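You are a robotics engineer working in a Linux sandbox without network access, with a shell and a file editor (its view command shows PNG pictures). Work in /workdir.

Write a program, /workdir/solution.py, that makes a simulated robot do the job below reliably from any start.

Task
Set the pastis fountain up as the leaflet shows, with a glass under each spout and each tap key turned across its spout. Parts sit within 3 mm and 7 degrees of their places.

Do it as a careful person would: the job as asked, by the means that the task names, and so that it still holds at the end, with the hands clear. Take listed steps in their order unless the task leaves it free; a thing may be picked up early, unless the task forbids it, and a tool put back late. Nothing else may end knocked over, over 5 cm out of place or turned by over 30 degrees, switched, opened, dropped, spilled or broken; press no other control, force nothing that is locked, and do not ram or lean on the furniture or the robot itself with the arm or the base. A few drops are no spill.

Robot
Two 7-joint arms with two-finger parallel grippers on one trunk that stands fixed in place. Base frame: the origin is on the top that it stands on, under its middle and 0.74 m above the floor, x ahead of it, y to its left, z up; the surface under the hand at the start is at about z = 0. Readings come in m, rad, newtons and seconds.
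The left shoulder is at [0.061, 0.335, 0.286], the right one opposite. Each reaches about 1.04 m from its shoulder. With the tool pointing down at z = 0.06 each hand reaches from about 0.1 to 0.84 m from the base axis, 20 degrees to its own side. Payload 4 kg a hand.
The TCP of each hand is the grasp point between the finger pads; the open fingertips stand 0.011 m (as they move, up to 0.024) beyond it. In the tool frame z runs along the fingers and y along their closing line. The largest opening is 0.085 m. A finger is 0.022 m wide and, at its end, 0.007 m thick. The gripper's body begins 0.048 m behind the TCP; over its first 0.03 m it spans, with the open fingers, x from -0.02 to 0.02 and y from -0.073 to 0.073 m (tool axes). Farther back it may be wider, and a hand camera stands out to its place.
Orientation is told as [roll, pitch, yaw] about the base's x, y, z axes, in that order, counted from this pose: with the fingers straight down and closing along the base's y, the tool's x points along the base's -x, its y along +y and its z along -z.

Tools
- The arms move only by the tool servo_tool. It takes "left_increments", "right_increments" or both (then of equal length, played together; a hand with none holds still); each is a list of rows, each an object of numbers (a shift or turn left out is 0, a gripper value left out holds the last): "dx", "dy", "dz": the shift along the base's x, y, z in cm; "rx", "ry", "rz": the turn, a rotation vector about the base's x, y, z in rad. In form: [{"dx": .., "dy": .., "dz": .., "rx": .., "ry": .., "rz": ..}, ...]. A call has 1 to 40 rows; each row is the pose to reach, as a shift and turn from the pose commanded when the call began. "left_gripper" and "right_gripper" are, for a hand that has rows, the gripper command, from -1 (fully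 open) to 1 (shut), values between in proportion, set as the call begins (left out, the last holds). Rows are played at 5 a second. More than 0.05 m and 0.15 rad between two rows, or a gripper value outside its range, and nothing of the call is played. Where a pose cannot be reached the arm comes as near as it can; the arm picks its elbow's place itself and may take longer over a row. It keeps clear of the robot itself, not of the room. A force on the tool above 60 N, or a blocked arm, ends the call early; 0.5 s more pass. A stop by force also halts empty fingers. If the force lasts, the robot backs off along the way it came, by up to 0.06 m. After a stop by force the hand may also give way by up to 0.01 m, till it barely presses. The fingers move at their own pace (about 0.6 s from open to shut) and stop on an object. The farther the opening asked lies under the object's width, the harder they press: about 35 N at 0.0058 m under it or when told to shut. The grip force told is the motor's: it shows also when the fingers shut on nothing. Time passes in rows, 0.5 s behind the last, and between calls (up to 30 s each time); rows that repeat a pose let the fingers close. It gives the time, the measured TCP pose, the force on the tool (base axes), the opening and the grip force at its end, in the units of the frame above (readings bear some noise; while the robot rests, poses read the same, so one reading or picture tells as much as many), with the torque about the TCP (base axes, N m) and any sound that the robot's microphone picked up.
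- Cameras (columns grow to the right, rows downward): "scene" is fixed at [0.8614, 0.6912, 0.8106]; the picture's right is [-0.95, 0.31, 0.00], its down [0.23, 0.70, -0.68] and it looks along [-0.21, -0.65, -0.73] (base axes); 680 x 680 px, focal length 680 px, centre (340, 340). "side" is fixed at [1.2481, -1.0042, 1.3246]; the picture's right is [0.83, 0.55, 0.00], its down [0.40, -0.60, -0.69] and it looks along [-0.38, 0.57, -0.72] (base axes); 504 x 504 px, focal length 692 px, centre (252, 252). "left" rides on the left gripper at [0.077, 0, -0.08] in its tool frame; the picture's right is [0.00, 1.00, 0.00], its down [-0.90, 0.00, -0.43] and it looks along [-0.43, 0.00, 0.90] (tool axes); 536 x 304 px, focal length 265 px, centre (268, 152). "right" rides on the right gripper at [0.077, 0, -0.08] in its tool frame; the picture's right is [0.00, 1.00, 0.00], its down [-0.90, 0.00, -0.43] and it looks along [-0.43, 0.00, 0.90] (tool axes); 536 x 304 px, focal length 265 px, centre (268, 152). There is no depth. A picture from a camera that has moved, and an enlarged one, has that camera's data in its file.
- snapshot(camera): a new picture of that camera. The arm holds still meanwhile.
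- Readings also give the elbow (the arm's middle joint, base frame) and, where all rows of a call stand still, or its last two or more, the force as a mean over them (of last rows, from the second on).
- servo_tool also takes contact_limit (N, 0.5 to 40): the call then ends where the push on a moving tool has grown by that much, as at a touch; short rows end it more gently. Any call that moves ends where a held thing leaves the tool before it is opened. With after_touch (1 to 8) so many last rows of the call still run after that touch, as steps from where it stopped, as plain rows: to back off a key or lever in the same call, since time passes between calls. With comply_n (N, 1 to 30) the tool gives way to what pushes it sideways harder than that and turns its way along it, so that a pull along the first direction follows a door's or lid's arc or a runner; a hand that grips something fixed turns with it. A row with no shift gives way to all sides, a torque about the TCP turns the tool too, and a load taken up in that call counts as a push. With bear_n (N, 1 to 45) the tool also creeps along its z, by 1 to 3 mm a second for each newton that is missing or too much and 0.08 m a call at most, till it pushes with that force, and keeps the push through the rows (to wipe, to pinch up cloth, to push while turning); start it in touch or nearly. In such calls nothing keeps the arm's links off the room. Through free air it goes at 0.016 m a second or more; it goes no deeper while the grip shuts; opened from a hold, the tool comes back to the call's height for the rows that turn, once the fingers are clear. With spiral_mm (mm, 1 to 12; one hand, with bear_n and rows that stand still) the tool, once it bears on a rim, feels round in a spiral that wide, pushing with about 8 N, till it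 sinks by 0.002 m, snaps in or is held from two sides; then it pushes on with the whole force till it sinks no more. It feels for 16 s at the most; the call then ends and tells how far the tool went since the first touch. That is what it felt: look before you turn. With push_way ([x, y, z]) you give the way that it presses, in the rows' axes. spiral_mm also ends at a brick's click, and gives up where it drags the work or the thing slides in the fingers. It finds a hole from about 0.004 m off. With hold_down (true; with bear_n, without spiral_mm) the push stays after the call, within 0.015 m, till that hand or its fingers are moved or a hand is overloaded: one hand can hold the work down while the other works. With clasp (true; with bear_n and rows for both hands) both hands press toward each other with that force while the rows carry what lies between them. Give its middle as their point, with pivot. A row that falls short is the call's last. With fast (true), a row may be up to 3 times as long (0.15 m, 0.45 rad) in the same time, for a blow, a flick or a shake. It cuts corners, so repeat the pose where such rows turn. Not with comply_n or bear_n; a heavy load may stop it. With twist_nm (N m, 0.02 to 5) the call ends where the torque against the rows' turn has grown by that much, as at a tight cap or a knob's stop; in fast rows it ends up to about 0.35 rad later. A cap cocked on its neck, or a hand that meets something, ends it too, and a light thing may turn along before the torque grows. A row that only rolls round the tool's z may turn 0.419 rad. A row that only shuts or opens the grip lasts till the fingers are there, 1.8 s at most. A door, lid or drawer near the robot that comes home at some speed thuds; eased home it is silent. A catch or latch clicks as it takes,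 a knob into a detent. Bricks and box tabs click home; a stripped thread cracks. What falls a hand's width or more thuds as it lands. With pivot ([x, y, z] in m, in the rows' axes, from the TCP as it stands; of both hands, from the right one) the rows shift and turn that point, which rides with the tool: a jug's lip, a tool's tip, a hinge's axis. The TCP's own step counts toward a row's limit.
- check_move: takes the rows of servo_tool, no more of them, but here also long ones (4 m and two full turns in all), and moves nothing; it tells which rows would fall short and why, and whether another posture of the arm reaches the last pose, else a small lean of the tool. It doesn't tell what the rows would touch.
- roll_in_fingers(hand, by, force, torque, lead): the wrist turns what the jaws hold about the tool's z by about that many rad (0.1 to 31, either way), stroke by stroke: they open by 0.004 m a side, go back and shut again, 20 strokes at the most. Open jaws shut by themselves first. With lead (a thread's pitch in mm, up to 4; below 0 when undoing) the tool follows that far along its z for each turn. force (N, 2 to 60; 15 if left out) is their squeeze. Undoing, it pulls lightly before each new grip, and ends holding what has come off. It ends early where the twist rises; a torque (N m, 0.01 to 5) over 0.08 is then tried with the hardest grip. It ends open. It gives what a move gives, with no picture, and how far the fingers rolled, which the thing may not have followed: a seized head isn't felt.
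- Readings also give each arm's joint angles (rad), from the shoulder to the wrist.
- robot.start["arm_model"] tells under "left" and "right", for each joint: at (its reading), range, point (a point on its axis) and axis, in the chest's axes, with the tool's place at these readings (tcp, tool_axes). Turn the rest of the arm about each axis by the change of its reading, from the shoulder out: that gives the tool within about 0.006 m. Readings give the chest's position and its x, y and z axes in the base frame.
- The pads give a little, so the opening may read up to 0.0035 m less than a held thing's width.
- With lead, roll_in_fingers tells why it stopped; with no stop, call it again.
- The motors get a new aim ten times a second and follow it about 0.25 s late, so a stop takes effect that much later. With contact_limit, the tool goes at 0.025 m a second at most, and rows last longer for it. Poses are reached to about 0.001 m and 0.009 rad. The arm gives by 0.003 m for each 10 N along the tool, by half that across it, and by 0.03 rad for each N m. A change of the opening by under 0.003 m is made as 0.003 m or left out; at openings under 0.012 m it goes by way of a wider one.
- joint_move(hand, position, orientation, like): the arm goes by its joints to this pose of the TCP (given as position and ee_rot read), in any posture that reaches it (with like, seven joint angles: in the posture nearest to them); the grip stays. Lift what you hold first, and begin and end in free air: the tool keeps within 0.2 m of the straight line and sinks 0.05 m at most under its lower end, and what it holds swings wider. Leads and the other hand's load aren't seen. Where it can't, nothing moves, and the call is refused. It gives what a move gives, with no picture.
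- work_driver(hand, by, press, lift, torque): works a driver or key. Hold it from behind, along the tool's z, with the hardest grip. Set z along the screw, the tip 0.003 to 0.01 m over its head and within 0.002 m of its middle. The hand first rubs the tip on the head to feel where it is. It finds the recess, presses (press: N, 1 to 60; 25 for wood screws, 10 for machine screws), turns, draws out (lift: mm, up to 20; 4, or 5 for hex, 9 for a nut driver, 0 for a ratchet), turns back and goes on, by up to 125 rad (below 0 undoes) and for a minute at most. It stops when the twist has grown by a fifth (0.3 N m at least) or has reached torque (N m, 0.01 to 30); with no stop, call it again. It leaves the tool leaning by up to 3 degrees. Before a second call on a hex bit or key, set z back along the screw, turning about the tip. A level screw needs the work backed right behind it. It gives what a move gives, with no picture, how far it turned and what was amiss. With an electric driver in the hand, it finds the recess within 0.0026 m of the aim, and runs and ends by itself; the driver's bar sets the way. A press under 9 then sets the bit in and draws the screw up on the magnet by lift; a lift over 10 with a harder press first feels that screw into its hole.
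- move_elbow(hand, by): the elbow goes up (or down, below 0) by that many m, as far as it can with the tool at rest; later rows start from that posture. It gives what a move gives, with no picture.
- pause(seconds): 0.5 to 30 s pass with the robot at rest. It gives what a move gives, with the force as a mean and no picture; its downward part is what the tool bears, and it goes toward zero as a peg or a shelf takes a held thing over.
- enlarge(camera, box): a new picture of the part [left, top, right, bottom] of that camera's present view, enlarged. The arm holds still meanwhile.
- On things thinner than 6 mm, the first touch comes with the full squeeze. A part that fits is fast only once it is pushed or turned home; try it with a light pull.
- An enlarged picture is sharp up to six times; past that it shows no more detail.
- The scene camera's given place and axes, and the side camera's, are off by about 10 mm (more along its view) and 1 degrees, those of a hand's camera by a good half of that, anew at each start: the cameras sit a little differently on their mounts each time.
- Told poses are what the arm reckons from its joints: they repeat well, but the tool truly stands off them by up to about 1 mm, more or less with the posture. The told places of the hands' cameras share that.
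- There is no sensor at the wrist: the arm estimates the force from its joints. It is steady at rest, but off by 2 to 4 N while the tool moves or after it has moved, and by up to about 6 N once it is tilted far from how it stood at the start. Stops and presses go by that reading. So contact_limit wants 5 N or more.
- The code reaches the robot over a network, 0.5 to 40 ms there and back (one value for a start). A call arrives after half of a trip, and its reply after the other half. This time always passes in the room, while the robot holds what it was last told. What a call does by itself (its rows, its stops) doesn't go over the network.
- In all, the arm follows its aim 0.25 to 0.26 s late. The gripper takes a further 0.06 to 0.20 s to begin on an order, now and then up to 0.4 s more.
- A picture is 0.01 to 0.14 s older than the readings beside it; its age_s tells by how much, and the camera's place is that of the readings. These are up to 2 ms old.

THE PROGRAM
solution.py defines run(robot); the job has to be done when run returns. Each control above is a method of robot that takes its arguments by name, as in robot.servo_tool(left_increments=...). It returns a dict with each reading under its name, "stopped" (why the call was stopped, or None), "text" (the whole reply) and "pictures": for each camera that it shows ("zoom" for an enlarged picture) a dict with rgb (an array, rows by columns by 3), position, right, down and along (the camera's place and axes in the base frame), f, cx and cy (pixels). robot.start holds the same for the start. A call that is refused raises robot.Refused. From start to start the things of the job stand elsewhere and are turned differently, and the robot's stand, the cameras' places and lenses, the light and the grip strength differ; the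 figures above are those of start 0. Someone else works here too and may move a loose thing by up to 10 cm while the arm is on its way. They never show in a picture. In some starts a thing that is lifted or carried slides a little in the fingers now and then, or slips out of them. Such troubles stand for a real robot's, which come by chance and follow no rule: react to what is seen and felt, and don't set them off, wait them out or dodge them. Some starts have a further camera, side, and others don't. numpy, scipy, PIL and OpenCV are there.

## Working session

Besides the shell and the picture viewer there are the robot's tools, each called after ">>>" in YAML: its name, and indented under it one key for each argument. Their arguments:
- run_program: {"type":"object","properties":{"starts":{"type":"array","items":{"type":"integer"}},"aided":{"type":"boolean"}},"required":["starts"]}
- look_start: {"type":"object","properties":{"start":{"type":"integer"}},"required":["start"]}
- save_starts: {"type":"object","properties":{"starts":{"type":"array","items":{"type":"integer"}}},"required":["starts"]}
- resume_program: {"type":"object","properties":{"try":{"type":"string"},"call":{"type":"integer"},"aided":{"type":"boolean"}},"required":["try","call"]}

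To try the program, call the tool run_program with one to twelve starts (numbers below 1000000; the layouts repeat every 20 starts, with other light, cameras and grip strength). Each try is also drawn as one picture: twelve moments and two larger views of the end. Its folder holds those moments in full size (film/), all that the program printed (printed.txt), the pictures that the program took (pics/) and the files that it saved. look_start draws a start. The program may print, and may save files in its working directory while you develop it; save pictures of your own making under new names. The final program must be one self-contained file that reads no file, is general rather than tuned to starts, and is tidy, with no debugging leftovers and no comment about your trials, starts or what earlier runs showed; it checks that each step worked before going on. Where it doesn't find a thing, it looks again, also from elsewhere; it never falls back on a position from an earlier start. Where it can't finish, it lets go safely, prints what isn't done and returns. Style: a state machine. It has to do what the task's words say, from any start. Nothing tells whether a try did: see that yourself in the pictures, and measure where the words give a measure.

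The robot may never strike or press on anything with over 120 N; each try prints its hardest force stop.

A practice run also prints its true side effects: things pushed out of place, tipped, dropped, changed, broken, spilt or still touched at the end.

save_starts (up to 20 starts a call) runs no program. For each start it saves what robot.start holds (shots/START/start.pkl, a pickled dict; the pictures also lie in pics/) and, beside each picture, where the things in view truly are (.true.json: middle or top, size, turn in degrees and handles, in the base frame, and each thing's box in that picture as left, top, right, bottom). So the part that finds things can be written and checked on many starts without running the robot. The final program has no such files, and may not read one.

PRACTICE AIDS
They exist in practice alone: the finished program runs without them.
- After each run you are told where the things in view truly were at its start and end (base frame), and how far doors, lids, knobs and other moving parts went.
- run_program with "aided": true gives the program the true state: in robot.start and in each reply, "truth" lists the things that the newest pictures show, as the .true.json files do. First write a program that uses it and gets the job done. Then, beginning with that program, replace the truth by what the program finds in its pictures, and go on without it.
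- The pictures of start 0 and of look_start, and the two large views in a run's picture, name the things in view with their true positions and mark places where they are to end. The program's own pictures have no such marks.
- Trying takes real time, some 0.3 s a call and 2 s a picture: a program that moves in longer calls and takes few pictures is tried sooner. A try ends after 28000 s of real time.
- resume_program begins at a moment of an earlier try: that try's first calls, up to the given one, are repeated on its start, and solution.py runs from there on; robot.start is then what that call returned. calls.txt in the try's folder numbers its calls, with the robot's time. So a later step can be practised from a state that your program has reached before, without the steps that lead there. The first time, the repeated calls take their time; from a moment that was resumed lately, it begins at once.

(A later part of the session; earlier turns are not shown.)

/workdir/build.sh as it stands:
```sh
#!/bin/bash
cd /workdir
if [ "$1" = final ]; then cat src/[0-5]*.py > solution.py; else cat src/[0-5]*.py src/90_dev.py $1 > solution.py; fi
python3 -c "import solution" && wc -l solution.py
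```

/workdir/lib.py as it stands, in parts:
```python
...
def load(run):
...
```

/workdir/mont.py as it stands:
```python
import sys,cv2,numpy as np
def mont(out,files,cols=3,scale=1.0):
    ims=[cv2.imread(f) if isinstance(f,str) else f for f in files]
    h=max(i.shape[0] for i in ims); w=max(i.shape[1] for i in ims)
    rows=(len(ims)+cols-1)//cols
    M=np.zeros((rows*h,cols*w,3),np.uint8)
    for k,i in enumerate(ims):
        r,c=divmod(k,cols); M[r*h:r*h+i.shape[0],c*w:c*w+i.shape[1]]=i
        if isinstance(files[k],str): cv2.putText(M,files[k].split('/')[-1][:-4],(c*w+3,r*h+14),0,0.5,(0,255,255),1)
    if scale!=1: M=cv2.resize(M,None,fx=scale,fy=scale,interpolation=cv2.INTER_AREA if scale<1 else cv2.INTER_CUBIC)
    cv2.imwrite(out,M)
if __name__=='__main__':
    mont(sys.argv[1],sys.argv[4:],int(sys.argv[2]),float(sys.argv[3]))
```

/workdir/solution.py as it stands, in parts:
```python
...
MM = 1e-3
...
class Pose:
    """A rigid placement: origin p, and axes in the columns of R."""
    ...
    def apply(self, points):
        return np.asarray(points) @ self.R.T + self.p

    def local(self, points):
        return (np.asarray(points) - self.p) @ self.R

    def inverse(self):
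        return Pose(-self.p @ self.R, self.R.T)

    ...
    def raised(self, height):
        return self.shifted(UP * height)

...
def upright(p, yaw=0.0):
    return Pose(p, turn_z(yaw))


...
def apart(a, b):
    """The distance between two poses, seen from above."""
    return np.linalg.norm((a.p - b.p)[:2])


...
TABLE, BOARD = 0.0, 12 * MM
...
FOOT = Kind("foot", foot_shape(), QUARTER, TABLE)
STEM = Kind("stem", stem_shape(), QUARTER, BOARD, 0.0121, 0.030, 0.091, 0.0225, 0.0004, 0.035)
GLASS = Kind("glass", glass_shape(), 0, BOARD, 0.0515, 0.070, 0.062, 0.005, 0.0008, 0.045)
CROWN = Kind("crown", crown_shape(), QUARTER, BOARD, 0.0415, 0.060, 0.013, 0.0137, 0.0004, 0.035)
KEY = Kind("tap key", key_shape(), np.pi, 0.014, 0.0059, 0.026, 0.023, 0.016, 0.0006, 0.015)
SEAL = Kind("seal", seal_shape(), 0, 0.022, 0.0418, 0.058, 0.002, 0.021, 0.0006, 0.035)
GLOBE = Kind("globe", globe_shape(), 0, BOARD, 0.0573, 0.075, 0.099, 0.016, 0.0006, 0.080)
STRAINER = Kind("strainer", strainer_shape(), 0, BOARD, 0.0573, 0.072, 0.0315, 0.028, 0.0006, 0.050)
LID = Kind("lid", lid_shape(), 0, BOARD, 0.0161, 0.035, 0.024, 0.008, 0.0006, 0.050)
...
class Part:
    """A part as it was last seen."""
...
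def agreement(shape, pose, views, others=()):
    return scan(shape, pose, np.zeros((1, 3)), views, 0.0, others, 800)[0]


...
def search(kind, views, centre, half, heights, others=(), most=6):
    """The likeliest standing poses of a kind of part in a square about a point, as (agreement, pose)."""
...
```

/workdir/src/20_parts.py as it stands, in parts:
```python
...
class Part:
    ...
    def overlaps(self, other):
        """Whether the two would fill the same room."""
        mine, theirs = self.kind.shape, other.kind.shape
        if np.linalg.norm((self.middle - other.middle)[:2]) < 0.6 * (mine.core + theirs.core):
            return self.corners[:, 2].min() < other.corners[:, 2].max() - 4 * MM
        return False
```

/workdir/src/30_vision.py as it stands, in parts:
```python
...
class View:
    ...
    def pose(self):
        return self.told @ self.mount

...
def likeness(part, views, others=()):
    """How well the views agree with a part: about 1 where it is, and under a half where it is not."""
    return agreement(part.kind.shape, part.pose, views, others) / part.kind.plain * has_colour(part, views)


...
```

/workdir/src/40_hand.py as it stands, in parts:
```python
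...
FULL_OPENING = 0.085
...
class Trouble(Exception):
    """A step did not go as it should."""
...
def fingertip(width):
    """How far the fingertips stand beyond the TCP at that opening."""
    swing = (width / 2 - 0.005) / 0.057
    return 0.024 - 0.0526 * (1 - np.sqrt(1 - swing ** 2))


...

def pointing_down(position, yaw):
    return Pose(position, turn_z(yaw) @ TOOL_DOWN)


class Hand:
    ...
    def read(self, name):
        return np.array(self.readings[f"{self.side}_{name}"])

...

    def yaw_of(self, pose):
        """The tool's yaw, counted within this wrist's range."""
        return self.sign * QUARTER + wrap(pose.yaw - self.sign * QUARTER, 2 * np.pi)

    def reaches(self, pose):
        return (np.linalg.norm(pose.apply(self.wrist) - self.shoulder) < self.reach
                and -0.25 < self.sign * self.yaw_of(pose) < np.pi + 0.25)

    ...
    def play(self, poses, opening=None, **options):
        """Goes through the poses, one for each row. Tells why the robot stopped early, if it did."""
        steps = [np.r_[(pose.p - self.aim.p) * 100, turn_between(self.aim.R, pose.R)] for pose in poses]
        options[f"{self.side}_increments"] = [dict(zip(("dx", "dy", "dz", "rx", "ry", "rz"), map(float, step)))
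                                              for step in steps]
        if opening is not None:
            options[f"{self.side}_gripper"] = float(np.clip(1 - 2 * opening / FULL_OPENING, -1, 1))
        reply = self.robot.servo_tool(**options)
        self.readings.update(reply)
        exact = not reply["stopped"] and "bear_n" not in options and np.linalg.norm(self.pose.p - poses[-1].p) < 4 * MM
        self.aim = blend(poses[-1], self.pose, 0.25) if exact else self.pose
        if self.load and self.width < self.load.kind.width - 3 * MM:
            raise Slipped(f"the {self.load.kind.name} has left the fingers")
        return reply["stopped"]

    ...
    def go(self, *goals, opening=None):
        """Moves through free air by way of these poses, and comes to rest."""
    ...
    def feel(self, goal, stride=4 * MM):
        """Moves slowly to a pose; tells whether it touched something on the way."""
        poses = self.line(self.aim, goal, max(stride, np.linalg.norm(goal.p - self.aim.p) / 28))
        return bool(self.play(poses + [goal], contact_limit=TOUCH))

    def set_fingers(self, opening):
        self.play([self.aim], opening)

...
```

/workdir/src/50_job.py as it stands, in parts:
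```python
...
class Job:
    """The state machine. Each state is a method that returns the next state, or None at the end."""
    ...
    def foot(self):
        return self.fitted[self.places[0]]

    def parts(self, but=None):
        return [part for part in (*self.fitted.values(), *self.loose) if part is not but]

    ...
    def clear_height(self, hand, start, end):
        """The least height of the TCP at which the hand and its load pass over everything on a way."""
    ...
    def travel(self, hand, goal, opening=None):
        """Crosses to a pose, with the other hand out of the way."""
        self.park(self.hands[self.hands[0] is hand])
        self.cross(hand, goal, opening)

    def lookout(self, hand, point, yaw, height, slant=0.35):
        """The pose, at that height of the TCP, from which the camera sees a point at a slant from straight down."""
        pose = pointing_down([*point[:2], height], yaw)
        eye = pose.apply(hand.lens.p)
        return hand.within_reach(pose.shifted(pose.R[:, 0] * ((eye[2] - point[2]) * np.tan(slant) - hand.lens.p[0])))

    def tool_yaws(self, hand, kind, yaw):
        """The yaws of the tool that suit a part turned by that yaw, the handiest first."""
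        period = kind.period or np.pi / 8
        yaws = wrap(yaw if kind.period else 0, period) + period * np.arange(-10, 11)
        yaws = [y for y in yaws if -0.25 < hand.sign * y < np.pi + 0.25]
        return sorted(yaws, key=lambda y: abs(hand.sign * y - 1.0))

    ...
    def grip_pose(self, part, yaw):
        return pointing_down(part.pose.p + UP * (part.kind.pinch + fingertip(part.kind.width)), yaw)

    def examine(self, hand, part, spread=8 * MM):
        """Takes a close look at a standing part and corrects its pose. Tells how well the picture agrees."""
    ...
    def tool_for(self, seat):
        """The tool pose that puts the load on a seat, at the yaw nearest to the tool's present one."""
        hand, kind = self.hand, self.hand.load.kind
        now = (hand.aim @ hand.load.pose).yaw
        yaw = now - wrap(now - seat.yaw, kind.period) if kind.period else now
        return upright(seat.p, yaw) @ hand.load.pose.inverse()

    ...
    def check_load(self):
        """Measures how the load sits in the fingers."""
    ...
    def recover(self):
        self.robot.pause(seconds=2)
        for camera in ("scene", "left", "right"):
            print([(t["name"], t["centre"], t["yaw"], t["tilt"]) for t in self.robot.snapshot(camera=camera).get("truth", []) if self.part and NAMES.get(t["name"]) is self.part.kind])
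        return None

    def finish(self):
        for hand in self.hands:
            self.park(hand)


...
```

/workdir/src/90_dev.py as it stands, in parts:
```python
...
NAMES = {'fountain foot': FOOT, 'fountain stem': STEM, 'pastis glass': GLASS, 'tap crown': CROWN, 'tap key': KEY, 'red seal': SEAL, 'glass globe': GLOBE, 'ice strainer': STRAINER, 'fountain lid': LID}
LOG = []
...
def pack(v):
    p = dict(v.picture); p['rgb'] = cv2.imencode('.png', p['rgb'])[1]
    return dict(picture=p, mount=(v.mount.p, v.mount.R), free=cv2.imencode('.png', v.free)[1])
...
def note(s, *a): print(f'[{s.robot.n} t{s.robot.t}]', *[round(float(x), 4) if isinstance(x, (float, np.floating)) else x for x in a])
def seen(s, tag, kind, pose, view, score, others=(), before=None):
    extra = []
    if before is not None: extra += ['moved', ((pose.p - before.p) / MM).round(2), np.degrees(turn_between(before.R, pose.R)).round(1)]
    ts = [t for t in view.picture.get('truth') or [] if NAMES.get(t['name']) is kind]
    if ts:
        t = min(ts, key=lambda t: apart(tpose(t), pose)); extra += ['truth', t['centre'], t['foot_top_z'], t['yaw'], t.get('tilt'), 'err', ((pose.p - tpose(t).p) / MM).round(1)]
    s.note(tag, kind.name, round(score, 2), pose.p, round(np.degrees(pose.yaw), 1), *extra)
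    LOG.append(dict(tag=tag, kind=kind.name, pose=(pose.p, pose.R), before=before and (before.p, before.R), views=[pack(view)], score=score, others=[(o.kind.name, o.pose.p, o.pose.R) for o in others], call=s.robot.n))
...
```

```bash
cd /workdir && cat src/50_job.py src/90_dev.py; ls src; cat lib.py; cat tmp/t6.py
```

```text
# ---------------------------------------------------------------- the job

CLEARANCE = 0.02
WORK_AREA = (np.array([0.55, 0.0]), 0.32)


class Job:
    """The state machine. Each state is a method that returns the next state, or None at the end."""

    def __init__(self, robot):
        self.robot = robot
        readings = dict(robot.start)
        self.hands = [Hand(robot, side, readings) for side in ("left", "right")]
        self.places = leaflet()
        self.fitted = {}
        self.loose = []
        self.hand = self.place = self.part = None

    def run(self):
        state = self.find_foot
        while state:
            try:
                state = state()
            except Trouble as trouble:
                print(f"{state.__name__}: {trouble}")
                state = self.recover

    # what is known of the table

    @property
    def foot(self):
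        return self.fitted[self.places[0]]

    def parts(self, but=None):
        return [part for part in (*self.fitted.values(), *self.loose) if part is not but]

    def seat(self, place):
        """Where a place's part belongs, from where the part under it is."""
        base = self.fitted[place.base].pose
        if place.kind in (STEM, CROWN):
            base = upright(base.p, self.foot.pose.yaw)
        return base @ place.seat

    # ways through the room

    def top_near(self, start, end, radius):
        """The highest point of the parts within a radius of a way, seen from above."""
        way, top = (end - start)[:2], BOARD
        for part in self.parts():
            corners = part.pose.apply(part.kind.shape.corners)
            along = np.clip((corners - start)[:, :2] @ way / (way @ way + 1e-9), 0, 1)
            near = np.linalg.norm((corners - start)[:, :2] - along[:, None] * way, axis=1) < radius
            top = max(top, corners[near, 2].max(initial=BOARD))
        return top

    def clear_height(self, hand, start, end):
        """The least height of the TCP at which the hand and its load pass over everything on a way."""
        below, radius = 0.025, hand.width / 2 + 0.02
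        if hand.load:
            corners = hand.load.pose.apply(hand.load.kind.shape.corners)
            below = max(below, corners[:, 2].max())
            radius = max(radius, np.linalg.norm(corners[:, :2], axis=1).max())
        return CLEARANCE + max(self.top_near(start, end, radius + 0.025) + below, self.top_near(start, end, 0.125))

    def cross(self, hand, goal, opening=None):
        """Up, across and down to a pose."""
        start = hand.aim
        height = self.clear_height(hand, start.p, goal.p)
        corners = [hand.within_reach(pose.raised(height - pose.p[2])) for pose in (start, goal) if pose.p[2] < height]
        hand.go(*corners, goal, opening=opening)

    def park(self, hand):
        rest = pointing_down(hand.shoulder + [0.42, hand.sign * 0.08, 0.03], hand.sign * 0.8)
        if apart(hand.aim, rest) > 0.01:
            self.cross(hand, rest)

    def travel(self, hand, goal, opening=None):
        """Crosses to a pose, with the other hand out of the way."""
        self.park(self.hands[self.hands[0] is hand])
        self.cross(hand, goal, opening)

    def lookout(self, hand, point, yaw, height, slant=0.35):
        """The pose, at that height of the TCP, from which the camera sees a point at a slant from straight down."""
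        pose = pointing_down([*point[:2], height], yaw)
        eye = pose.apply(hand.lens.p)
        return hand.within_reach(pose.shifted(pose.R[:, 0] * ((eye[2] - point[2]) * np.tan(slant) - hand.lens.p[0])))

    def tool_yaws(self, hand, kind, yaw):
        """The yaws of the tool that suit a part turned by that yaw, the handiest first."""
        period = kind.period or np.pi / 8
        yaws = wrap(yaw if kind.period else 0, period) + period * np.arange(-10, 11)
        yaws = [y for y in yaws if -0.25 < hand.sign * y < np.pi + 0.25]
        return sorted(yaws, key=lambda y: abs(hand.sign * y - 1.0))

    # getting to know the table

    def find_foot(self):
        for camera in ("left", "right", "scene"):
            view = View(self.robot.start["pictures"][camera])
            score, pose = search(FOOT, [view], *WORK_AREA, [TABLE], most=3)[0]
            if score > 0.7:
                break
        self.fitted[self.places[0]] = Part(FOOT, pose)
        return self.calibrate

    def calibrate(self):
        """Finds how each hand's camera sits on its mount, from views all round the foot."""
        for hand in self.hands:
            views, poses = [], []
            for yaw, aside in ((0.0, 0.12), (0.0, -0.02), (1.5, 0.0), (3.0, 0.0)):
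                point = self.foot.pose.p + [0, hand.sign * aside, 0]
                self.travel(hand, self.lookout(hand, point, hand.sign * yaw, 0.2), FULL_OPENING)
                view = hand.look(FOOT, self.foot.pose, 0.135)
                _, pose = search(FOOT, [view], self.foot.pose.p, 0.04, [TABLE], most=1)[0]
                pose = upright(pose.p, self.foot.pose.yaw + wrap(pose.yaw - self.foot.pose.yaw, QUARTER))
                for reach in (6 * MM, 3 * MM):
                    pose = fit(FOOT.shape, pose, [view], [0.01] * 3 + [0.03] * 3, reach)
                self.seen("calibrate", FOOT, pose, view, agreement(FOOT.shape, pose, [view]))
                views.append(view)
                poses.append(pose)
            hand.mount, self.foot.pose = solve_mount(views, poses)
            self.note("calibrated", hand.side, hand.mount.p, turn_between(np.eye(3), hand.mount.R), self.foot.pose.p, self.foot.pose.yaw)
        return self.survey

    def survey(self):
        """Looks over each hand's side of the foot for the loose parts."""
        for hand in self.hands:
            centre = self.foot.pose.p + [0, hand.sign * 0.29, 0]
            views = []
            for yaw in (0.0, 1.5):
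                self.travel(hand, self.lookout(hand, centre, hand.sign * yaw, 0.30, 0.3))
                views.append(hand.look(None, Pose(centre), 0.2))
            self.find_loose(hand, centre, views)
        return self.choose

    # one step of the leaflet

    def choose(self):
        """Takes the next step of the leaflet; of like parts, the one nearest to a place of its kind."""
        empty = [place for place in self.places if place not in self.fitted]
        if not empty:
            return self.finish
        pairs = [(place, part) for place in empty for part in self.loose if place.kind is part.kind is empty[0].kind]
        if not pairs:
            raise Trouble(f"no {empty[0].kind.name} is found")
        self.place, self.part = min(pairs, key=lambda pair: apart(self.seat(pair[0]), pair[1].pose))
        self.hand = self.hands[int(self.part.pose.p[1] < self.foot.pose.p[1])]
        return self.approach

    def grip_pose(self, part, yaw):
        return pointing_down(part.pose.p + UP * (part.kind.pinch + fingertip(part.kind.width)), yaw)

    def examine(self, hand, part, spread=8 * MM):
        """Takes a close look at a standing part and corrects its pose. Tells how well the picture agrees."""
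        kind, others = part.kind, self.parts(but=part)
        view = hand.look(kind, part.pose)
        score, pose = search(kind, [view], part.pose.p, spread, [part.pose.p[2]], others, 1)[0]
        if kind is STEM:
            peg = Shape(kind.shape.bodies[1])
            pose = max((upright(pose.p, yaw) for yaw in np.arange(0, QUARTER, 0.05)),
                       key=lambda turned: agreement(peg, turned, [view]))
        part.pose = fit(kind.shape, pose, [view], standing(2 * MM, 0.05 if kind.period else 1e-4), 1.5 * MM, others)
        score = agreement(kind.shape, part.pose, [view], others)
        self.seen("examine", kind, part.pose, view, score, others)
        return score

    def approach(self):
        hand, part = self.hand, self.part
        for _ in range(2):
            yaw = self.tool_yaws(hand, part.kind, part.pose.yaw)[0]
            height = self.clear_height(hand, part.pose.p, part.pose.p)
            above = pointing_down([*part.pose.p[:2], max(height, self.grip_pose(part, yaw).p[2] + 0.05)], yaw)
            if apart(above, hand.aim) < 5 * MM and abs(yaw - hand.yaw_of(hand.aim)) < 0.2:
                break
            self.travel(hand, above, part.kind.opening)
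            if self.examine(hand, part) < 0.3:
                raise Trouble(f"the {part.kind.name} is not where it was")
        return self.grasp

    def grasp(self):
        hand, part, kind = self.hand, self.part, self.part.kind
        yaw = min(self.tool_yaws(hand, kind, part.pose.yaw), key=lambda y: abs(y - hand.yaw_of(hand.aim)))
        grip = self.grip_pose(part, yaw)
        hand.go(grip.raised(kind.shape.height - kind.pinch + 0.012))
        if hand.feel(grip):
            raise Trouble(f"the fingers met something beside the {kind.name}")
        hand.set_fingers(kind.width - 4 * MM)
        hand.play([hand.aim] * 2)
        if abs(hand.width - kind.width) > 2.5 * MM:
            raise Trouble(f"the fingers missed the {kind.name}")
        held = hand.pose.inverse() @ upright(part.pose.p, hand.pose.yaw)
        held.p[1] = 0
        hand.load = Part(kind, held)
        self.loose.remove(part)
        hand.go(hand.aim.raised(0.025))
        return self.carry

    def tool_for(self, seat):
        """The tool pose that puts the load on a seat, at the yaw nearest to the tool's present one."""
        hand, kind = self.hand, self.hand.load.kind
        now = (hand.aim @ hand.load.pose).yaw
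        yaw = now - wrap(now - seat.yaw, kind.period) if kind.period else now
        return upright(seat.p, yaw) @ hand.load.pose.inverse()

    def carry(self):
        hand, kind = self.hand, self.place.kind
        seat = self.seat(self.place)
        yaw = self.tool_yaws(hand, kind, seat.yaw)[0]
        sight = pointing_down(seat.p, yaw)
        sight = sight.shifted(-sight.R[:, 0] * kind.stand_off)
        sight.p[2] = self.clear_height(hand, sight.p, seat.p)
        self.travel(hand, sight)
        return self.sight

    def sight(self):
        """Measures the part on which the load is to sit."""
        hand, base = self.hand, self.fitted[self.place.base]
        others = self.parts(but=base)
        mouth = self.seat(self.place).raised(self.place.kind.depth / 2)
        view = hand.look(base.kind, mouth, 0.05)
        view = view.covered((hand.pose @ hand.load.pose).apply(body.corners) for body in hand.load.kind.shape.bodies)
        base.pose = fit(base.kind.shape, base.pose, [view], standing(3 * MM, 0.01 if base.kind.period else 1e-4), 4 * MM, others)
        score = agreement(base.kind.shape, base.pose, [view], others)
        self.seen("sight", base.kind, base.pose, view, score, others)
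        if score < 0.25:
            raise Trouble(f"the {base.kind.name} is not where it was")
        return self.line_up

    def check_load(self):
        """Measures how the load sits in the fingers."""
        hand, kind = self.hand, self.hand.load.kind
        pose = hand.pose @ hand.load.pose
        view = hand.look(kind, pose)
        slack = [2 * MM, 2 * MM, 2 * MM, 0.02, 0.02, 0.02 if kind.period else 1e-4]
        fitted = fit(kind.shape, pose, [view], slack, 3 * MM)
        score = agreement(kind.shape, fitted, [view])
        self.seen("load", kind, fitted, view, score, (), pose)
        if kind is not KEY:
            hand.load.pose = hand.pose.inverse() @ fitted

    def line_up(self):
        hand, kind = self.hand, self.place.kind
        seat = self.seat(self.place)
        above = self.tool_for(seat.raised(kind.depth + 0.015))
        hand.go(above.raised(max(0, hand.aim.p[2] - above.p[2])), above)
        self.check_load()
        mouth = seat.raised(kind.depth + 2 * MM)
        goal = self.tool_for(mouth)
        hand.feel(goal, 3 * MM)
        for _ in range(8):
            miss = (hand.pose @ hand.load.pose).p - mouth.p
            self.note("miss", miss / MM)
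            if np.linalg.norm(miss[:2]) < kind.play:
                break
            hand.play([hand.aim.shifted(-0.6 * miss * [1, 1, 0])] * 2)
        return self.insert

    def gap(self):
        return (self.hand.pose @ self.hand.load.pose).p[2] - self.seat(self.place).p[2]

    def insert(self):
        hand = self.hand
        touched = hand.feel(hand.aim.raised(-self.gap() + (1.2 * MM if self.place.kind is KEY else -0.3 * MM)), 1.5 * MM)
        self.note("insert", touched, "gap", self.gap() / MM, hand.read("wrist_force"), ((hand.pose @ hand.load.pose).p - self.seat(self.place).p) / MM)
        if self.gap() > 3 * MM and self.place.kind in (STEM, CROWN):
            hand.play([hand.aim] * 3, bear_n=8, spiral_mm=4)
            self.note("spiral gap", self.gap() / MM, hand.read("wrist_force"), ((hand.pose @ hand.load.pose).p - self.seat(self.place).p) / MM)
        if self.gap() > 3 * MM:
            raise Trouble(f"the {self.place.kind.name} does not go in")
        return self.release

    def release(self):
        hand, kind = self.hand, self.place.kind
        self.fitted[self.place] = Part(kind, self.seat(self.place))
        hand.load = None
        hand.set_fingers(kind.opening)
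        hand.go(hand.aim.raised(kind.shape.height - kind.pinch + 0.025))
        return self.verify

    def verify(self):
        hand, part = self.hand, self.fitted[self.place]
        kind, others = part.kind, self.parts(but=part)
        view = hand.look(kind, part.pose)
        pose = fit(kind.shape, part.pose, [view], [2 * MM] * 3 + [0.02, 0.02, 0.05 if kind.period else 1e-4], 3 * MM, others)
        self.seen("verify", kind, pose, view, agreement(kind.shape, pose, [view], others), others, part.pose)
        part.pose = fit(kind.shape, part.pose, [view], standing(2 * MM, 0.05 if kind.period else 1e-4), 3 * MM, others)
        return self.choose

    def recover(self):
        self.robot.pause(seconds=2)
        for camera in ("scene", "left", "right"):
            print([(t["name"], t["centre"], t["yaw"], t["tilt"]) for t in self.robot.snapshot(camera=camera).get("truth", []) if self.part and NAMES.get(t["name"]) is self.part.kind])
        return None

    def finish(self):
        for hand in self.hands:
            self.park(hand)


def run(robot):
    Job(robot).run()


# ================================================================ development only
import pickle, traceback
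np.set_printoptions(precision=4, suppress=True, linewidth=200)
NAMES = {'fountain foot': FOOT, 'fountain stem': STEM, 'pastis glass': GLASS, 'tap crown': CROWN, 'tap key': KEY, 'red seal': SEAL, 'glass globe': GLOBE, 'ice strainer': STRAINER, 'fountain lid': LID}
LOG = []
class Spy:
    def __init__(s, robot):
        s.r = robot; s.start = robot.start; s.Refused = robot.Refused; s.n = 0; s.truth = robot.start.get('truth'); s.t = 0
    def __getattr__(s, name):
        def call(**kw):
            r = getattr(s.r, name)(**kw); s.n += 1
            s.t = r.get('t', s.t)
            if r.get('truth'): s.truth = r['truth']
            for p in r['pictures'].values(): p['call'] = s.n; p['truth'] = r.get('truth')
            for l in r['text'].split('\n'):
                if l and not any(l.startswith(k) for k in ('t:', 'left_', 'right_', 'chest', 'taken')) and 'joints allow' not in l and 'times; it' not in l: print(f'   |{s.n}|', l)
            return r
        return call
_init = View.__init__
def _vinit(s, picture, mount=None):
    _init(s, picture, mount); s.picture = picture
View.__init__ = _vinit
def pack(v):
    p = dict(v.picture); p['rgb'] = cv2.imencode('.png', p['rgb'])[1]
    return dict(picture=p, mount=(v.mount.p, v.mount.R), free=cv2.imencode('.png', v.free)[1])
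def tpose(t): return upright([*t['centre'][:2], t['foot_top_z'][0]], np.radians(t['yaw']))
def note(s, *a): print(f'[{s.robot.n} t{s.robot.t}]', *[round(float(x), 4) if isinstance(x, (float, np.floating)) else x for x in a])
def seen(s, tag, kind, pose, view, score, others=(), before=None):
    extra = []
    if before is not None: extra += ['moved', ((pose.p - before.p) / MM).round(2), np.degrees(turn_between(before.R, pose.R)).round(1)]
    ts = [t for t in view.picture.get('truth') or [] if NAMES.get(t['name']) is kind]
    if ts:
        t = min(ts, key=lambda t: apart(tpose(t), pose)); extra += ['truth', t['centre'], t['foot_top_z'], t['yaw'], t.get('tilt'), 'err', ((pose.p - tpose(t).p) / MM).round(1)]
    s.note(tag, kind.name, round(score, 2), pose.p, round(np.degrees(pose.yaw), 1), *extra)
    LOG.append(dict(tag=tag, kind=kind.name, pose=(pose.p, pose.R), before=before and (before.p, before.R), views=[pack(view)], score=score, others=[(o.kind.name, o.pose.p, o.pose.R) for o in others], call=s.robot.n))
Job.note, Job.seen = note, seen
def find_loose(s, hand, centre, views):
    LOG.append(dict(tag='survey', centre=centre, views=[pack(v) for v in views], foot=(s.foot.pose.p, s.foot.pose.R), call=s.robot.n))
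    for v in views:
        for t in v.picture['truth']:
            k = NAMES.get(t['name'])
            if k and k is not FOOT and not any(apart(tpose(t), p.pose) < 0.01 for p in s.loose): s.loose.append(Part(k, tpose(t)))
if not hasattr(Job, 'find_loose'): Job.find_loose = find_loose
def run(robot):
    try: Job(Spy(robot)).run()
    except Exception: traceback.print_exc(); print(traceback.format_exc())
    pickle.dump(LOG, open('log.pkl', 'wb'))
10_geom.py
20_parts.py
30_vision.py
40_hand.py
50_job.py
90_dev.py
import glob,pickle,time
for _f in sorted(glob.glob('/workdir/src/[1-5]*.py')): exec(compile(open(_f).read(),_f,'exec'))
from mont import mont
np.set_printoptions(precision=4,suppress=True,linewidth=200)
NAMES={'fountain foot':FOOT,'fountain stem':STEM,'pastis glass':GLASS,'tap crown':CROWN,'tap key':KEY,'red seal':SEAL,'glass globe':GLOBE,'ice strainer':STRAINER,'fountain lid':LID}
def tpose(t): return upright([*t['centre'][:2],t['foot_top_z'][0]],np.radians(t['yaw']))
def draw(v,sh,ps,scale=2,im=None,col=(0,255,0),others=()):
    if im is None:
        im=np.clip(v.image[...,::-1],0,255); im=(im*(0.6+0.4*v.free[...,None])).astype(np.uint8)
        im=cv2.resize(im,None,fx=scale,fy=scale,interpolation=cv2.INTER_CUBIC)
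    X,_=v.edges_of(sh,ps,others)
    for u in v.project(X)*scale-0.5:
        if np.abs(u).max()<1e4: cv2.circle(im,tuple(np.round(u*16).astype(int)),12,col,-1,cv2.LINE_AA,4)
    return im
import json,os
KINDS={k.name:k for k in NAMES.values()}
def unpack(d):
    p=dict(d['picture']); p['rgb']=cv2.imdecode(p['rgb'],1); v=View(p,Pose(*d['mount'])); v.free=cv2.imdecode(d['free'],0); v.picture=p; return v
def load(run):
    d=glob.glob(f'/workdir/runs/{run}*')[0]; L=pickle.load(open(d+'/log.pkl','rb'))
    for l in L:
        l['views']=[unpack(v) for v in l['views']]
        for k in ('pose','before','foot'):
            if l.get(k): l[k]=Pose(*l[k])
        if 'kind' in l: l['kind']=KINDS[l['kind']]
        l['others']=[Part(KINDS[n],Pose(p,R)) for n,p,R in l.get('others',[])]
    return L
def pics(run):
    out=[]
    for f in sorted(glob.glob(f'/workdir/runs/{run}*/pics/*_zoom.png')):
        j=json.load(open(f[:-3]+'json')); j['rgb']=cv2.imread(f)[...,::-1].copy(); out.append(j)
    return out
import sys; sys.path.insert(0,'/workdir')
from lib import *
for run in sys.argv[1:]:
  for l in load(run):
    if l['tag']!='survey': continue
    T=l['views'][0].picture['truth']+l['views'][1].picture['truth']; finds=[]; foot=Part(FOOT,l['foot']); t=time.time()
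    for k in (STEM,GLASS,CROWN,KEY,SEAL,GLOBE,STRAINER,LID):
        finds+=search(k,l['views'],l['centre'],0.2,[k.stands],[foot],most=8 if k in(GLASS,KEY) else 3)
    got=[]; out=[]
    for s,p in sorted(finds,key=lambda f:-f[0]):
        ok=any(apart(p.pose,tpose(t))<0.005 for t in T if NAMES.get(t['name']) is p.kind)
        if any(p.overlaps(o) for o in got):
            if s>0.6 and not ok: out.append(f'({p.kind.name} {s:.2f})')
            continue
        got.append(p)
        if s>0.4: out.append(f"{p.kind.name} {s:.2f}{'*' if ok else ''}")
    print(run,round(time.time()-t),', '.join(out))
```

```bash
cd /workdir && ls runs && cat mont.py && python3 -c "
from lib import *
ims=[]
for r in ('008_start0','008_start2'):
  for l in load(r):
    if l['tag']=='survey':
        for v in l['views']:
            print(v.image.shape,v.focal,v.pose.p)
            ims.append(np.clip(v.image[...,::-1],0,255).astype(np.uint8))
rows=[np.hstack(ims[i:i+2]) for i in range(0,len(ims),2)]
cv2.imwrite('tmp/a.png',np.vstack(rows))
"
```

```text
002_start11
003_start0
004_start0
005_start1
006_start0
007_start0
008_start0
008_start1
008_start2
008_start3
import sys,cv2,numpy as np
def mont(out,files,cols=3,scale=1.0):
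    ims=[cv2.imread(f) if isinstance(f,str) else f for f in files]
    h=max(i.shape[0] for i in ims); w=max(i.shape[1] for i in ims)
    rows=(len(ims)+cols-1)//cols
    M=np.zeros((rows*h,cols*w,3),np.uint8)
    for k,i in enumerate(ims):
        r,c=divmod(k,cols); M[r*h:r*h+i.shape[0],c*w:c*w+i.shape[1]]=i
        if isinstance(files[k],str): cv2.putText(M,files[k].split('/')[-1][:-4],(c*w+3,r*h+14),0,0.5,(0,255,255),1)
    if scale!=1: M=cv2.resize(M,None,fx=scale,fy=scale,interpolation=cv2.INTER_AREA if scale<1 else cv2.INTER_CUBIC)
    cv2.imwrite(out,M)
if __name__=='__main__':
    mont(sys.argv[1],sys.argv[4:],int(sys.argv[2]),float(sys.argv[3]))
(304, 536, 3) 299.6 [0.4614 0.3312 0.3787]
(304, 536, 3) 299.1 [0.5801 0.212  0.3785]
(304, 536, 3) 301.6 [ 0.4615 -0.2391  0.3819]
(304, 536, 3) 301.8 [ 0.5782 -0.1214  0.382 ]
(304, 536, 3) 309.5 [0.4538 0.3383 0.3929]
(304, 536, 3) 309.9 [0.5674 0.2179 0.3928]
(304, 536, 3) 299.6 [ 0.4565 -0.2361  0.3806]
(304, 536, 3) 299.6 [ 0.5688 -0.1209  0.3802]
```

View /workdir/tmp/a.png

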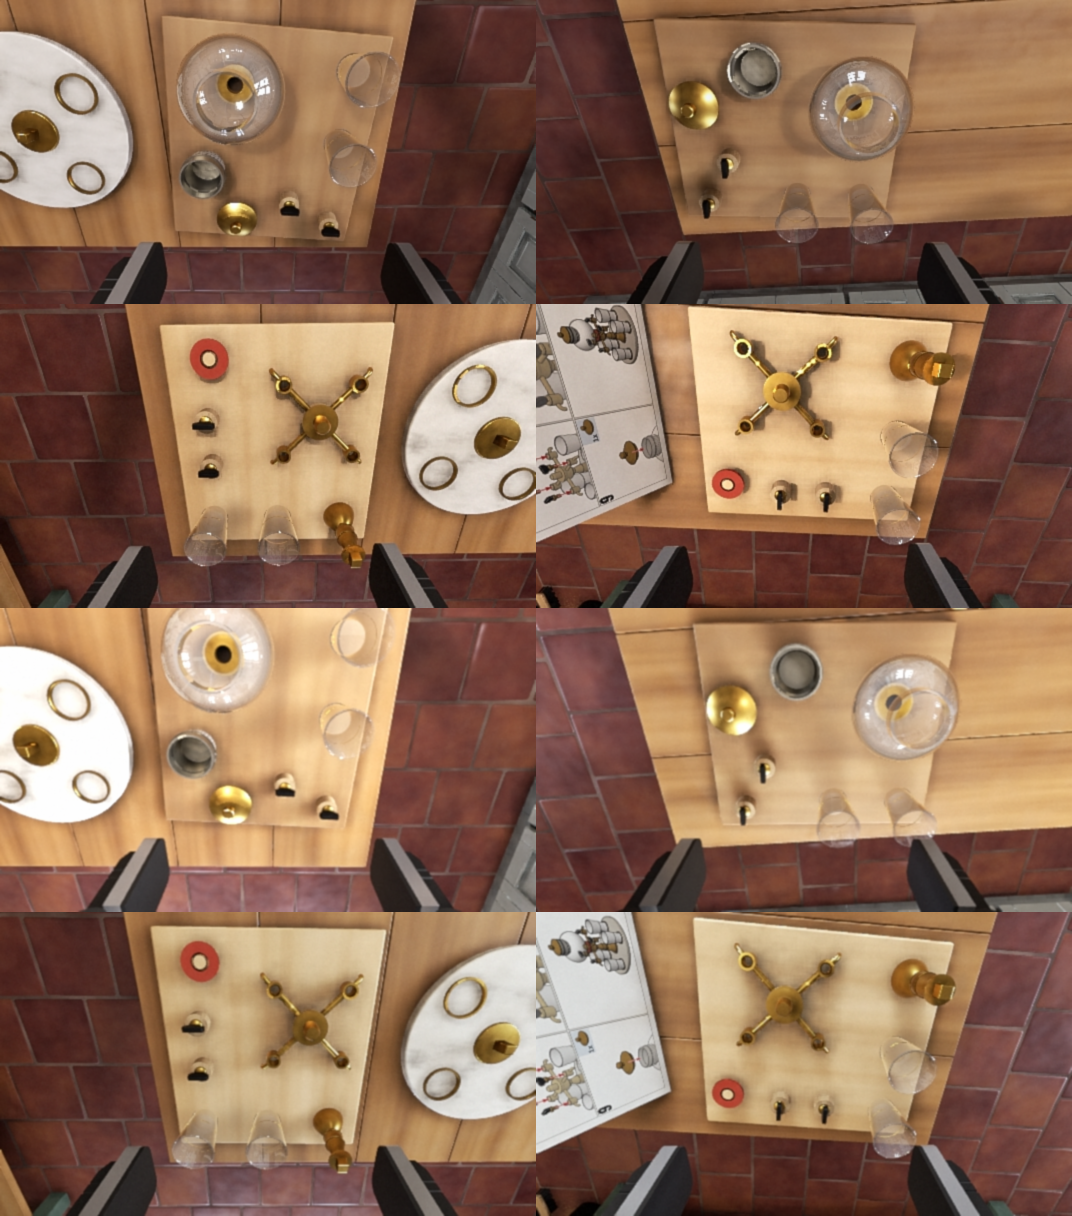

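```bash
cd /workdir && cp src/50_job.py tmp/50_job_old.py && python3 - <<'EOF'
import re
s=open('src/50_job.py').read()

# ---- constructor and run
s=s.replace('''        self.hand = self.place = self.part = None

    def run(self):
        state = self.find_foot
        while state:
            try:
                state = state()
            except Trouble as trouble:
                print(f"{state.__name__}: {trouble}")
                state = self.recover
''','''        self.hand = self.place = self.part = self.lost = None
        self.setbacks = 0

    def run(self):
        state = self.find_foot
        while state:
            try:
                state = state()
            except (Trouble, self.robot.Refused) as trouble:
                print(f"{state.__name__}: {trouble}")
                self.setbacks += 1
                state = self.recover if self.setbacks < 5 else None
''')
s=s.replace('''    def seat(self, place):''','''    def missing(self, kind):
        return sum(place.kind is kind for place in self.places) > sum(part.kind is kind for part in self.parts())

    def hand_for(self, point):
        return self.hands[int(point[1] < self.foot.pose.p[1])]

    def seat(self, place):''')
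s=s.replace('''            corners = part.pose.apply(part.kind.shape.corners)
            along''','''            corners = part.corners
            along''')
s=s.replace('''            score, pose = search(FOOT, [view], *WORK_AREA, [TABLE], most=3)[0]
            if score > 0.7:
                break
        self.fitted[self.places[0]] = Part(FOOT, pose)
''','''            score, foot = search(FOOT, [view], *WORK_AREA, [TABLE], most=3)[0]
            if score > 0.9:
                break
        self.fitted[self.places[0]] = foot
''')
s=s.replace('''                _, pose = search(FOOT, [view], self.foot.pose.p, 0.04, [TABLE], most=1)[0]
''','''                pose = search(FOOT, [view], self.foot.pose.p, 0.04, [TABLE], most=1)[0][1].pose
''')
a=s.index('    def survey(self):'); b=s.index('    # one step of the leaflet')
s=s[:a]+'''    def look_for(self, kinds, centre, half, anywhere=False):
        """Searches a square from two sides for missing parts, and takes a close look at each find."""
        hand, views = self.hand_for(centre), []
        for yaw in np.array([0.0, 1.5]) + 0.5 * (self.setbacks % 3):
            self.travel(hand, self.lookout(hand, centre, hand.sign * yaw, 0.30, 0.3), FULL_OPENING)
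            views.append(hand.look(None, Pose(centre), half))
        self.surveyed(centre, views)
        finds = []
        for kind in filter(self.missing, kinds):
            heights = {kind.stands, BOARD, TABLE} if anywhere else {kind.stands}
            finds += search(kind, views, centre, half, heights, self.parts(), 8 if kind in (GLASS, KEY) else 3)
        for score, part in sorted(finds, key=lambda find: -find[0]):
            if score > 0.5 and self.missing(part.kind) and not any(part.overlaps(other) for other in self.parts()):
                self.note("candidate", part.kind.name, score)
                if self.examine(hand, part) > SURE:
                    self.loose.append(part)

    def survey(self):
        """Looks over each hand's side of the foot for the loose parts."""
        for hand in self.hands:
            self.look_for(LOOSE_KINDS, self.foot.pose.p + [0, hand.sign * 0.29, 0], 0.2)
        return self.choose

    def hunt(self):
        """Looks for the part that is wanted: first where it was lost, then all over the table."""
        kind = self.place.kind
        squares = [(self.foot.pose.p + [0, aside, 0], 0.2) for aside in (0.29, -0.29, 0)]
        for centre, half in ([(self.lost * [1, 1, 0], 0.14)] if self.lost is not None else []) + squares:
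            self.look_for([kind], centre, half, anywhere=True)
            if not self.missing(kind):
                self.lost = None
                return self.choose
        raise Trouble(f"no {kind.name} is found")

'''+s[b:]
s=s.replace('''        pairs = [(place, part) for place in empty for part in self.loose if place.kind is part.kind is empty[0].kind]
        if not pairs:
            raise Trouble(f"no {empty[0].kind.name} is found")
''','''        self.place = empty[0]
        if self.missing(self.place.kind):
            return self.hunt
        pairs = [(place, part) for place in empty for part in self.loose if place.kind is part.kind is self.place.kind]
''')
s=s.replace("self.hand = self.hands[int(self.part.pose.p[1] < self.foot.pose.p[1])]","self.hand = self.hand_for(self.part.pose.p)")
s=s.replace('''        score, pose = search(kind, [view], part.pose.p, spread, [part.pose.p[2]], others, 1)[0]
''','''        finds = search(kind, [view], part.pose.p, spread, [part.pose.p[2]], others, 2)
        pose = finds[0][1].pose if finds else part.pose
''')
s=s.replace('''        score = agreement(kind.shape, part.pose, [view], others)
        self.seen("examine"''','''        score = likeness(part, [view], others)
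        self.seen("examine"''')
a=s.index('    def approach(self):'); b=s.index('    def tool_for(self')
s=s[:a]+'''    def grip_yaw(self, hand, part):
        """The handiest yaw at which the open fingers have room about a part."""
        def cramp(yaw):
            grip = self.grip_pose(part, yaw)
            rooms = [room(grip.local(other.corners), part.kind.opening) for other in self.parts(but=part)]
            return -min(*rooms, 0.012) + (not hand.reaches(grip.raised(0.05)))
        return min(self.tool_yaws(hand, part.kind, part.pose.yaw), key=cramp)

    def lose(self, part):
        self.loose.remove(part)
        self.lost = part.pose.p
        print(f"the {part.kind.name} is not where it was")
        return self.hunt

    def approach(self):
        """Comes down over the part, until two looks in a row show it in one place."""
        hand, part, kind = self.hand, self.part, self.part.kind
        grip = self.grip_pose(part, self.grip_yaw(hand, part))
        height = max(self.clear_height(hand, grip.p, grip.p), grip.p[2] + 0.05)
        self.travel(hand, grip.raised(height - grip.p[2]), kind.opening)
        for look in range(5):
            before = part.pose
            if self.examine(hand, part) < SURE:
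                return self.lose(part)
            if look and apart(before, part.pose) < 1.5 * MM:
                return self.grasp
            hover = self.grip_pose(part, self.grip_yaw(hand, part)).raised(kind.shape.height - kind.pinch + 0.012)
            hand.go(hover.raised(hand.aim.p[2] - hover.p[2]), hover)
        raise Trouble(f"the {kind.name} does not stand still")

    def grasp(self):
        hand, part, kind = self.hand, self.part, self.part.kind
        yaw = min(self.tool_yaws(hand, kind, part.pose.yaw), key=lambda y: abs(y - hand.yaw_of(hand.aim)))
        if hand.feel(self.grip_pose(part, yaw)):
            raise Trouble(f"the fingers met something beside the {kind.name}")
        hand.set_fingers(kind.width - 4 * MM)
        hand.play([hand.aim] * 2)
        if abs(hand.width - kind.width) > 2.5 * MM:
            raise Trouble(f"the fingers missed the {kind.name}")
        held = hand.pose.inverse() @ upright(part.pose.p, hand.pose.yaw)
        held.p[1] = 0
        hand.load = Part(kind, held)
        self.loose.remove(part)
        hand.go(hand.aim.raised(0.025))
        self.check_load()
        return self.carry

'''+s[b:]
a=s.index('    def recover(self):'); b=s.index('    def finish(self')
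s=s[:a]+'''    def recover(self):
        hand = self.hand
        self.debug_recover()
        if hand.load and not hand.holds:
            self.lost, kind, hand.load = hand.pose.p, hand.load.kind, None
        if not hand.load:
            hand.set_fingers(self.place.kind.opening)
        hand.go(hand.aim.raised(0.04))
        return self.carry if hand.load else self.choose

'''+s[b:]
s=s.replace('''WORK_AREA =''','''SURE = 0.55
LOOSE_KINDS = (STEM, GLASS, CROWN, KEY, SEAL, GLOBE, STRAINER, LID)
WORK_AREA =''')
open('src/50_job.py','w').write(s)

s=open('src/40_hand.py').read()
s=s.replace('''def pointing_down(''','''def room(points, opening):
    """How far the nearest of these points, in the tool frame, lies from the hand or from its way up."""
    half = opening / 2
    pieces = np.array([(0, 0.011, half + 0.016, fingertip(opening)), (0, 0.02, half + 0.035, -0.02),
                       (0, 0.04, 0.075, -0.045), (0.077, 0.025, 0.045, -0.06)])[:, :, None]
    middle, depth, breadth, bottom = pieces.transpose(1, 0, 2)
    x, y, z = points.T
    return np.max([np.abs(x - middle) - depth, np.abs(y) - breadth, z - bottom], axis=0).min()


def pointing_down(''')
s=s.replace('''    def yaw_of(self''','''    @property
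    def holds(self):
        return self.width > self.load.kind.width - 3 * MM

    def yaw_of(self''')
s=s.replace("if self.load and self.width < self.load.kind.width - 3 * MM:","if self.load and not self.holds:")
open('src/40_hand.py','w').write(s)

s=open('src/90_dev.py').read()
a=s.index('def find_loose'); b=s.index('def run(robot)')
s=s[:a]+'''def surveyed(s, centre, views):
    LOG.append(dict(tag='survey', centre=centre, views=[pack(v) for v in views], foot=(s.foot.pose.p, s.foot.pose.R), call=s.robot.n, others=[(o.kind.name, o.pose.p, o.pose.R) for o in s.parts()]))
def debug_recover(s):
    s.note('recover at', s.hand.pose.p, s.hand.width, s.hand.read('grasp_force'))
    if s.robot.truth:
        for camera in ("scene", s.hand.side):
            print([(t["name"], t["centre"], t["yaw"], t.get("tilt")) for t in s.robot.snapshot(camera=camera).get("truth", []) if NAMES.get(t["name"]) is s.place.kind])
Job.surveyed, Job.debug_recover = surveyed, debug_recover
'''+s[b:]
s=s.replace("            if r.get('truth'): s.truth = r['truth']\n","""            if r.get('truth'): s.truth = r['truth']
            TRACE.append((s.n, name, {k: v for k, v in r.items() if k not in ('pictures', 'text', 'arm_model')}))
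""")
s=s.replace("LOG = []","LOG = []; TRACE = []")
s=s.replace("    pickle.dump(LOG, open('log.pkl', 'wb'))","    pickle.dump(LOG, open('log.pkl', 'wb')); pickle.dump(TRACE, open('trace.pkl', 'wb'))")
open('src/90_dev.py','w').write(s)
EOF
./build.sh; grep -n "time.sleep\|TODO" solution.py; sed -n 1,12p runs/008_start0/calls.txt; tail -5 runs/008_start0/printed.txt | cut -c1-600
```

```text
1164 solution.py
1 7.1 s servo_tool
2 9.0 s servo_tool
3 9.1 s enlarge
4 11.0 s servo_tool
5 11.1 s enlarge
6 15.7 s servo_tool
7 15.7 s enlarge
8 20.2 s servo_tool
9 20.2 s enlarge
10 25.8 s servo_tool
11 27.2 s servo_tool
12 30.3 s servo_tool
[56 t99.0] examine glass 0.05 [ 0.6924 -0.2255  0.012 ] -0.0 truth [0.693, -0.174, 0.049] [0.012, 0.086] 91.0 0 err [ -0.6 -51.5   0. ]
approach: the glass is not where it was
[('pastis glass', [0.507, 0.435, 0.049], 86.0, 0), ('pastis glass', [0.698, -0.322, 0.049], 90.0, 0), ('pastis glass', [0.693, -0.171, 0.049], 90.0, 0), ('pastis glass', [0.596, 0.429, 0.049], 86.0, 0)]
[('pastis glass', [0.507, 0.435, 0.049], 86.0, 0), ('pastis glass', [0.698, -0.322, 0.049], 90.0, 0), ('pastis glass', [0.693, -0.171, 0.049], 90.0, 0), ('pastis glass', [0.596, 0.429, 0.049], 86.0, 0)]
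[('pastis glass', [0.507, 0.435, 0.049], 86.0, 0), ('pastis glass', [0.698, -0.322, 0.049], 90.0, 0), ('pastis glass', [0.693, -0.171, 0.049], 90.0, 0), ('pastis glass', [0.596, 0.429, 0.049], 86.0, 0)]
```

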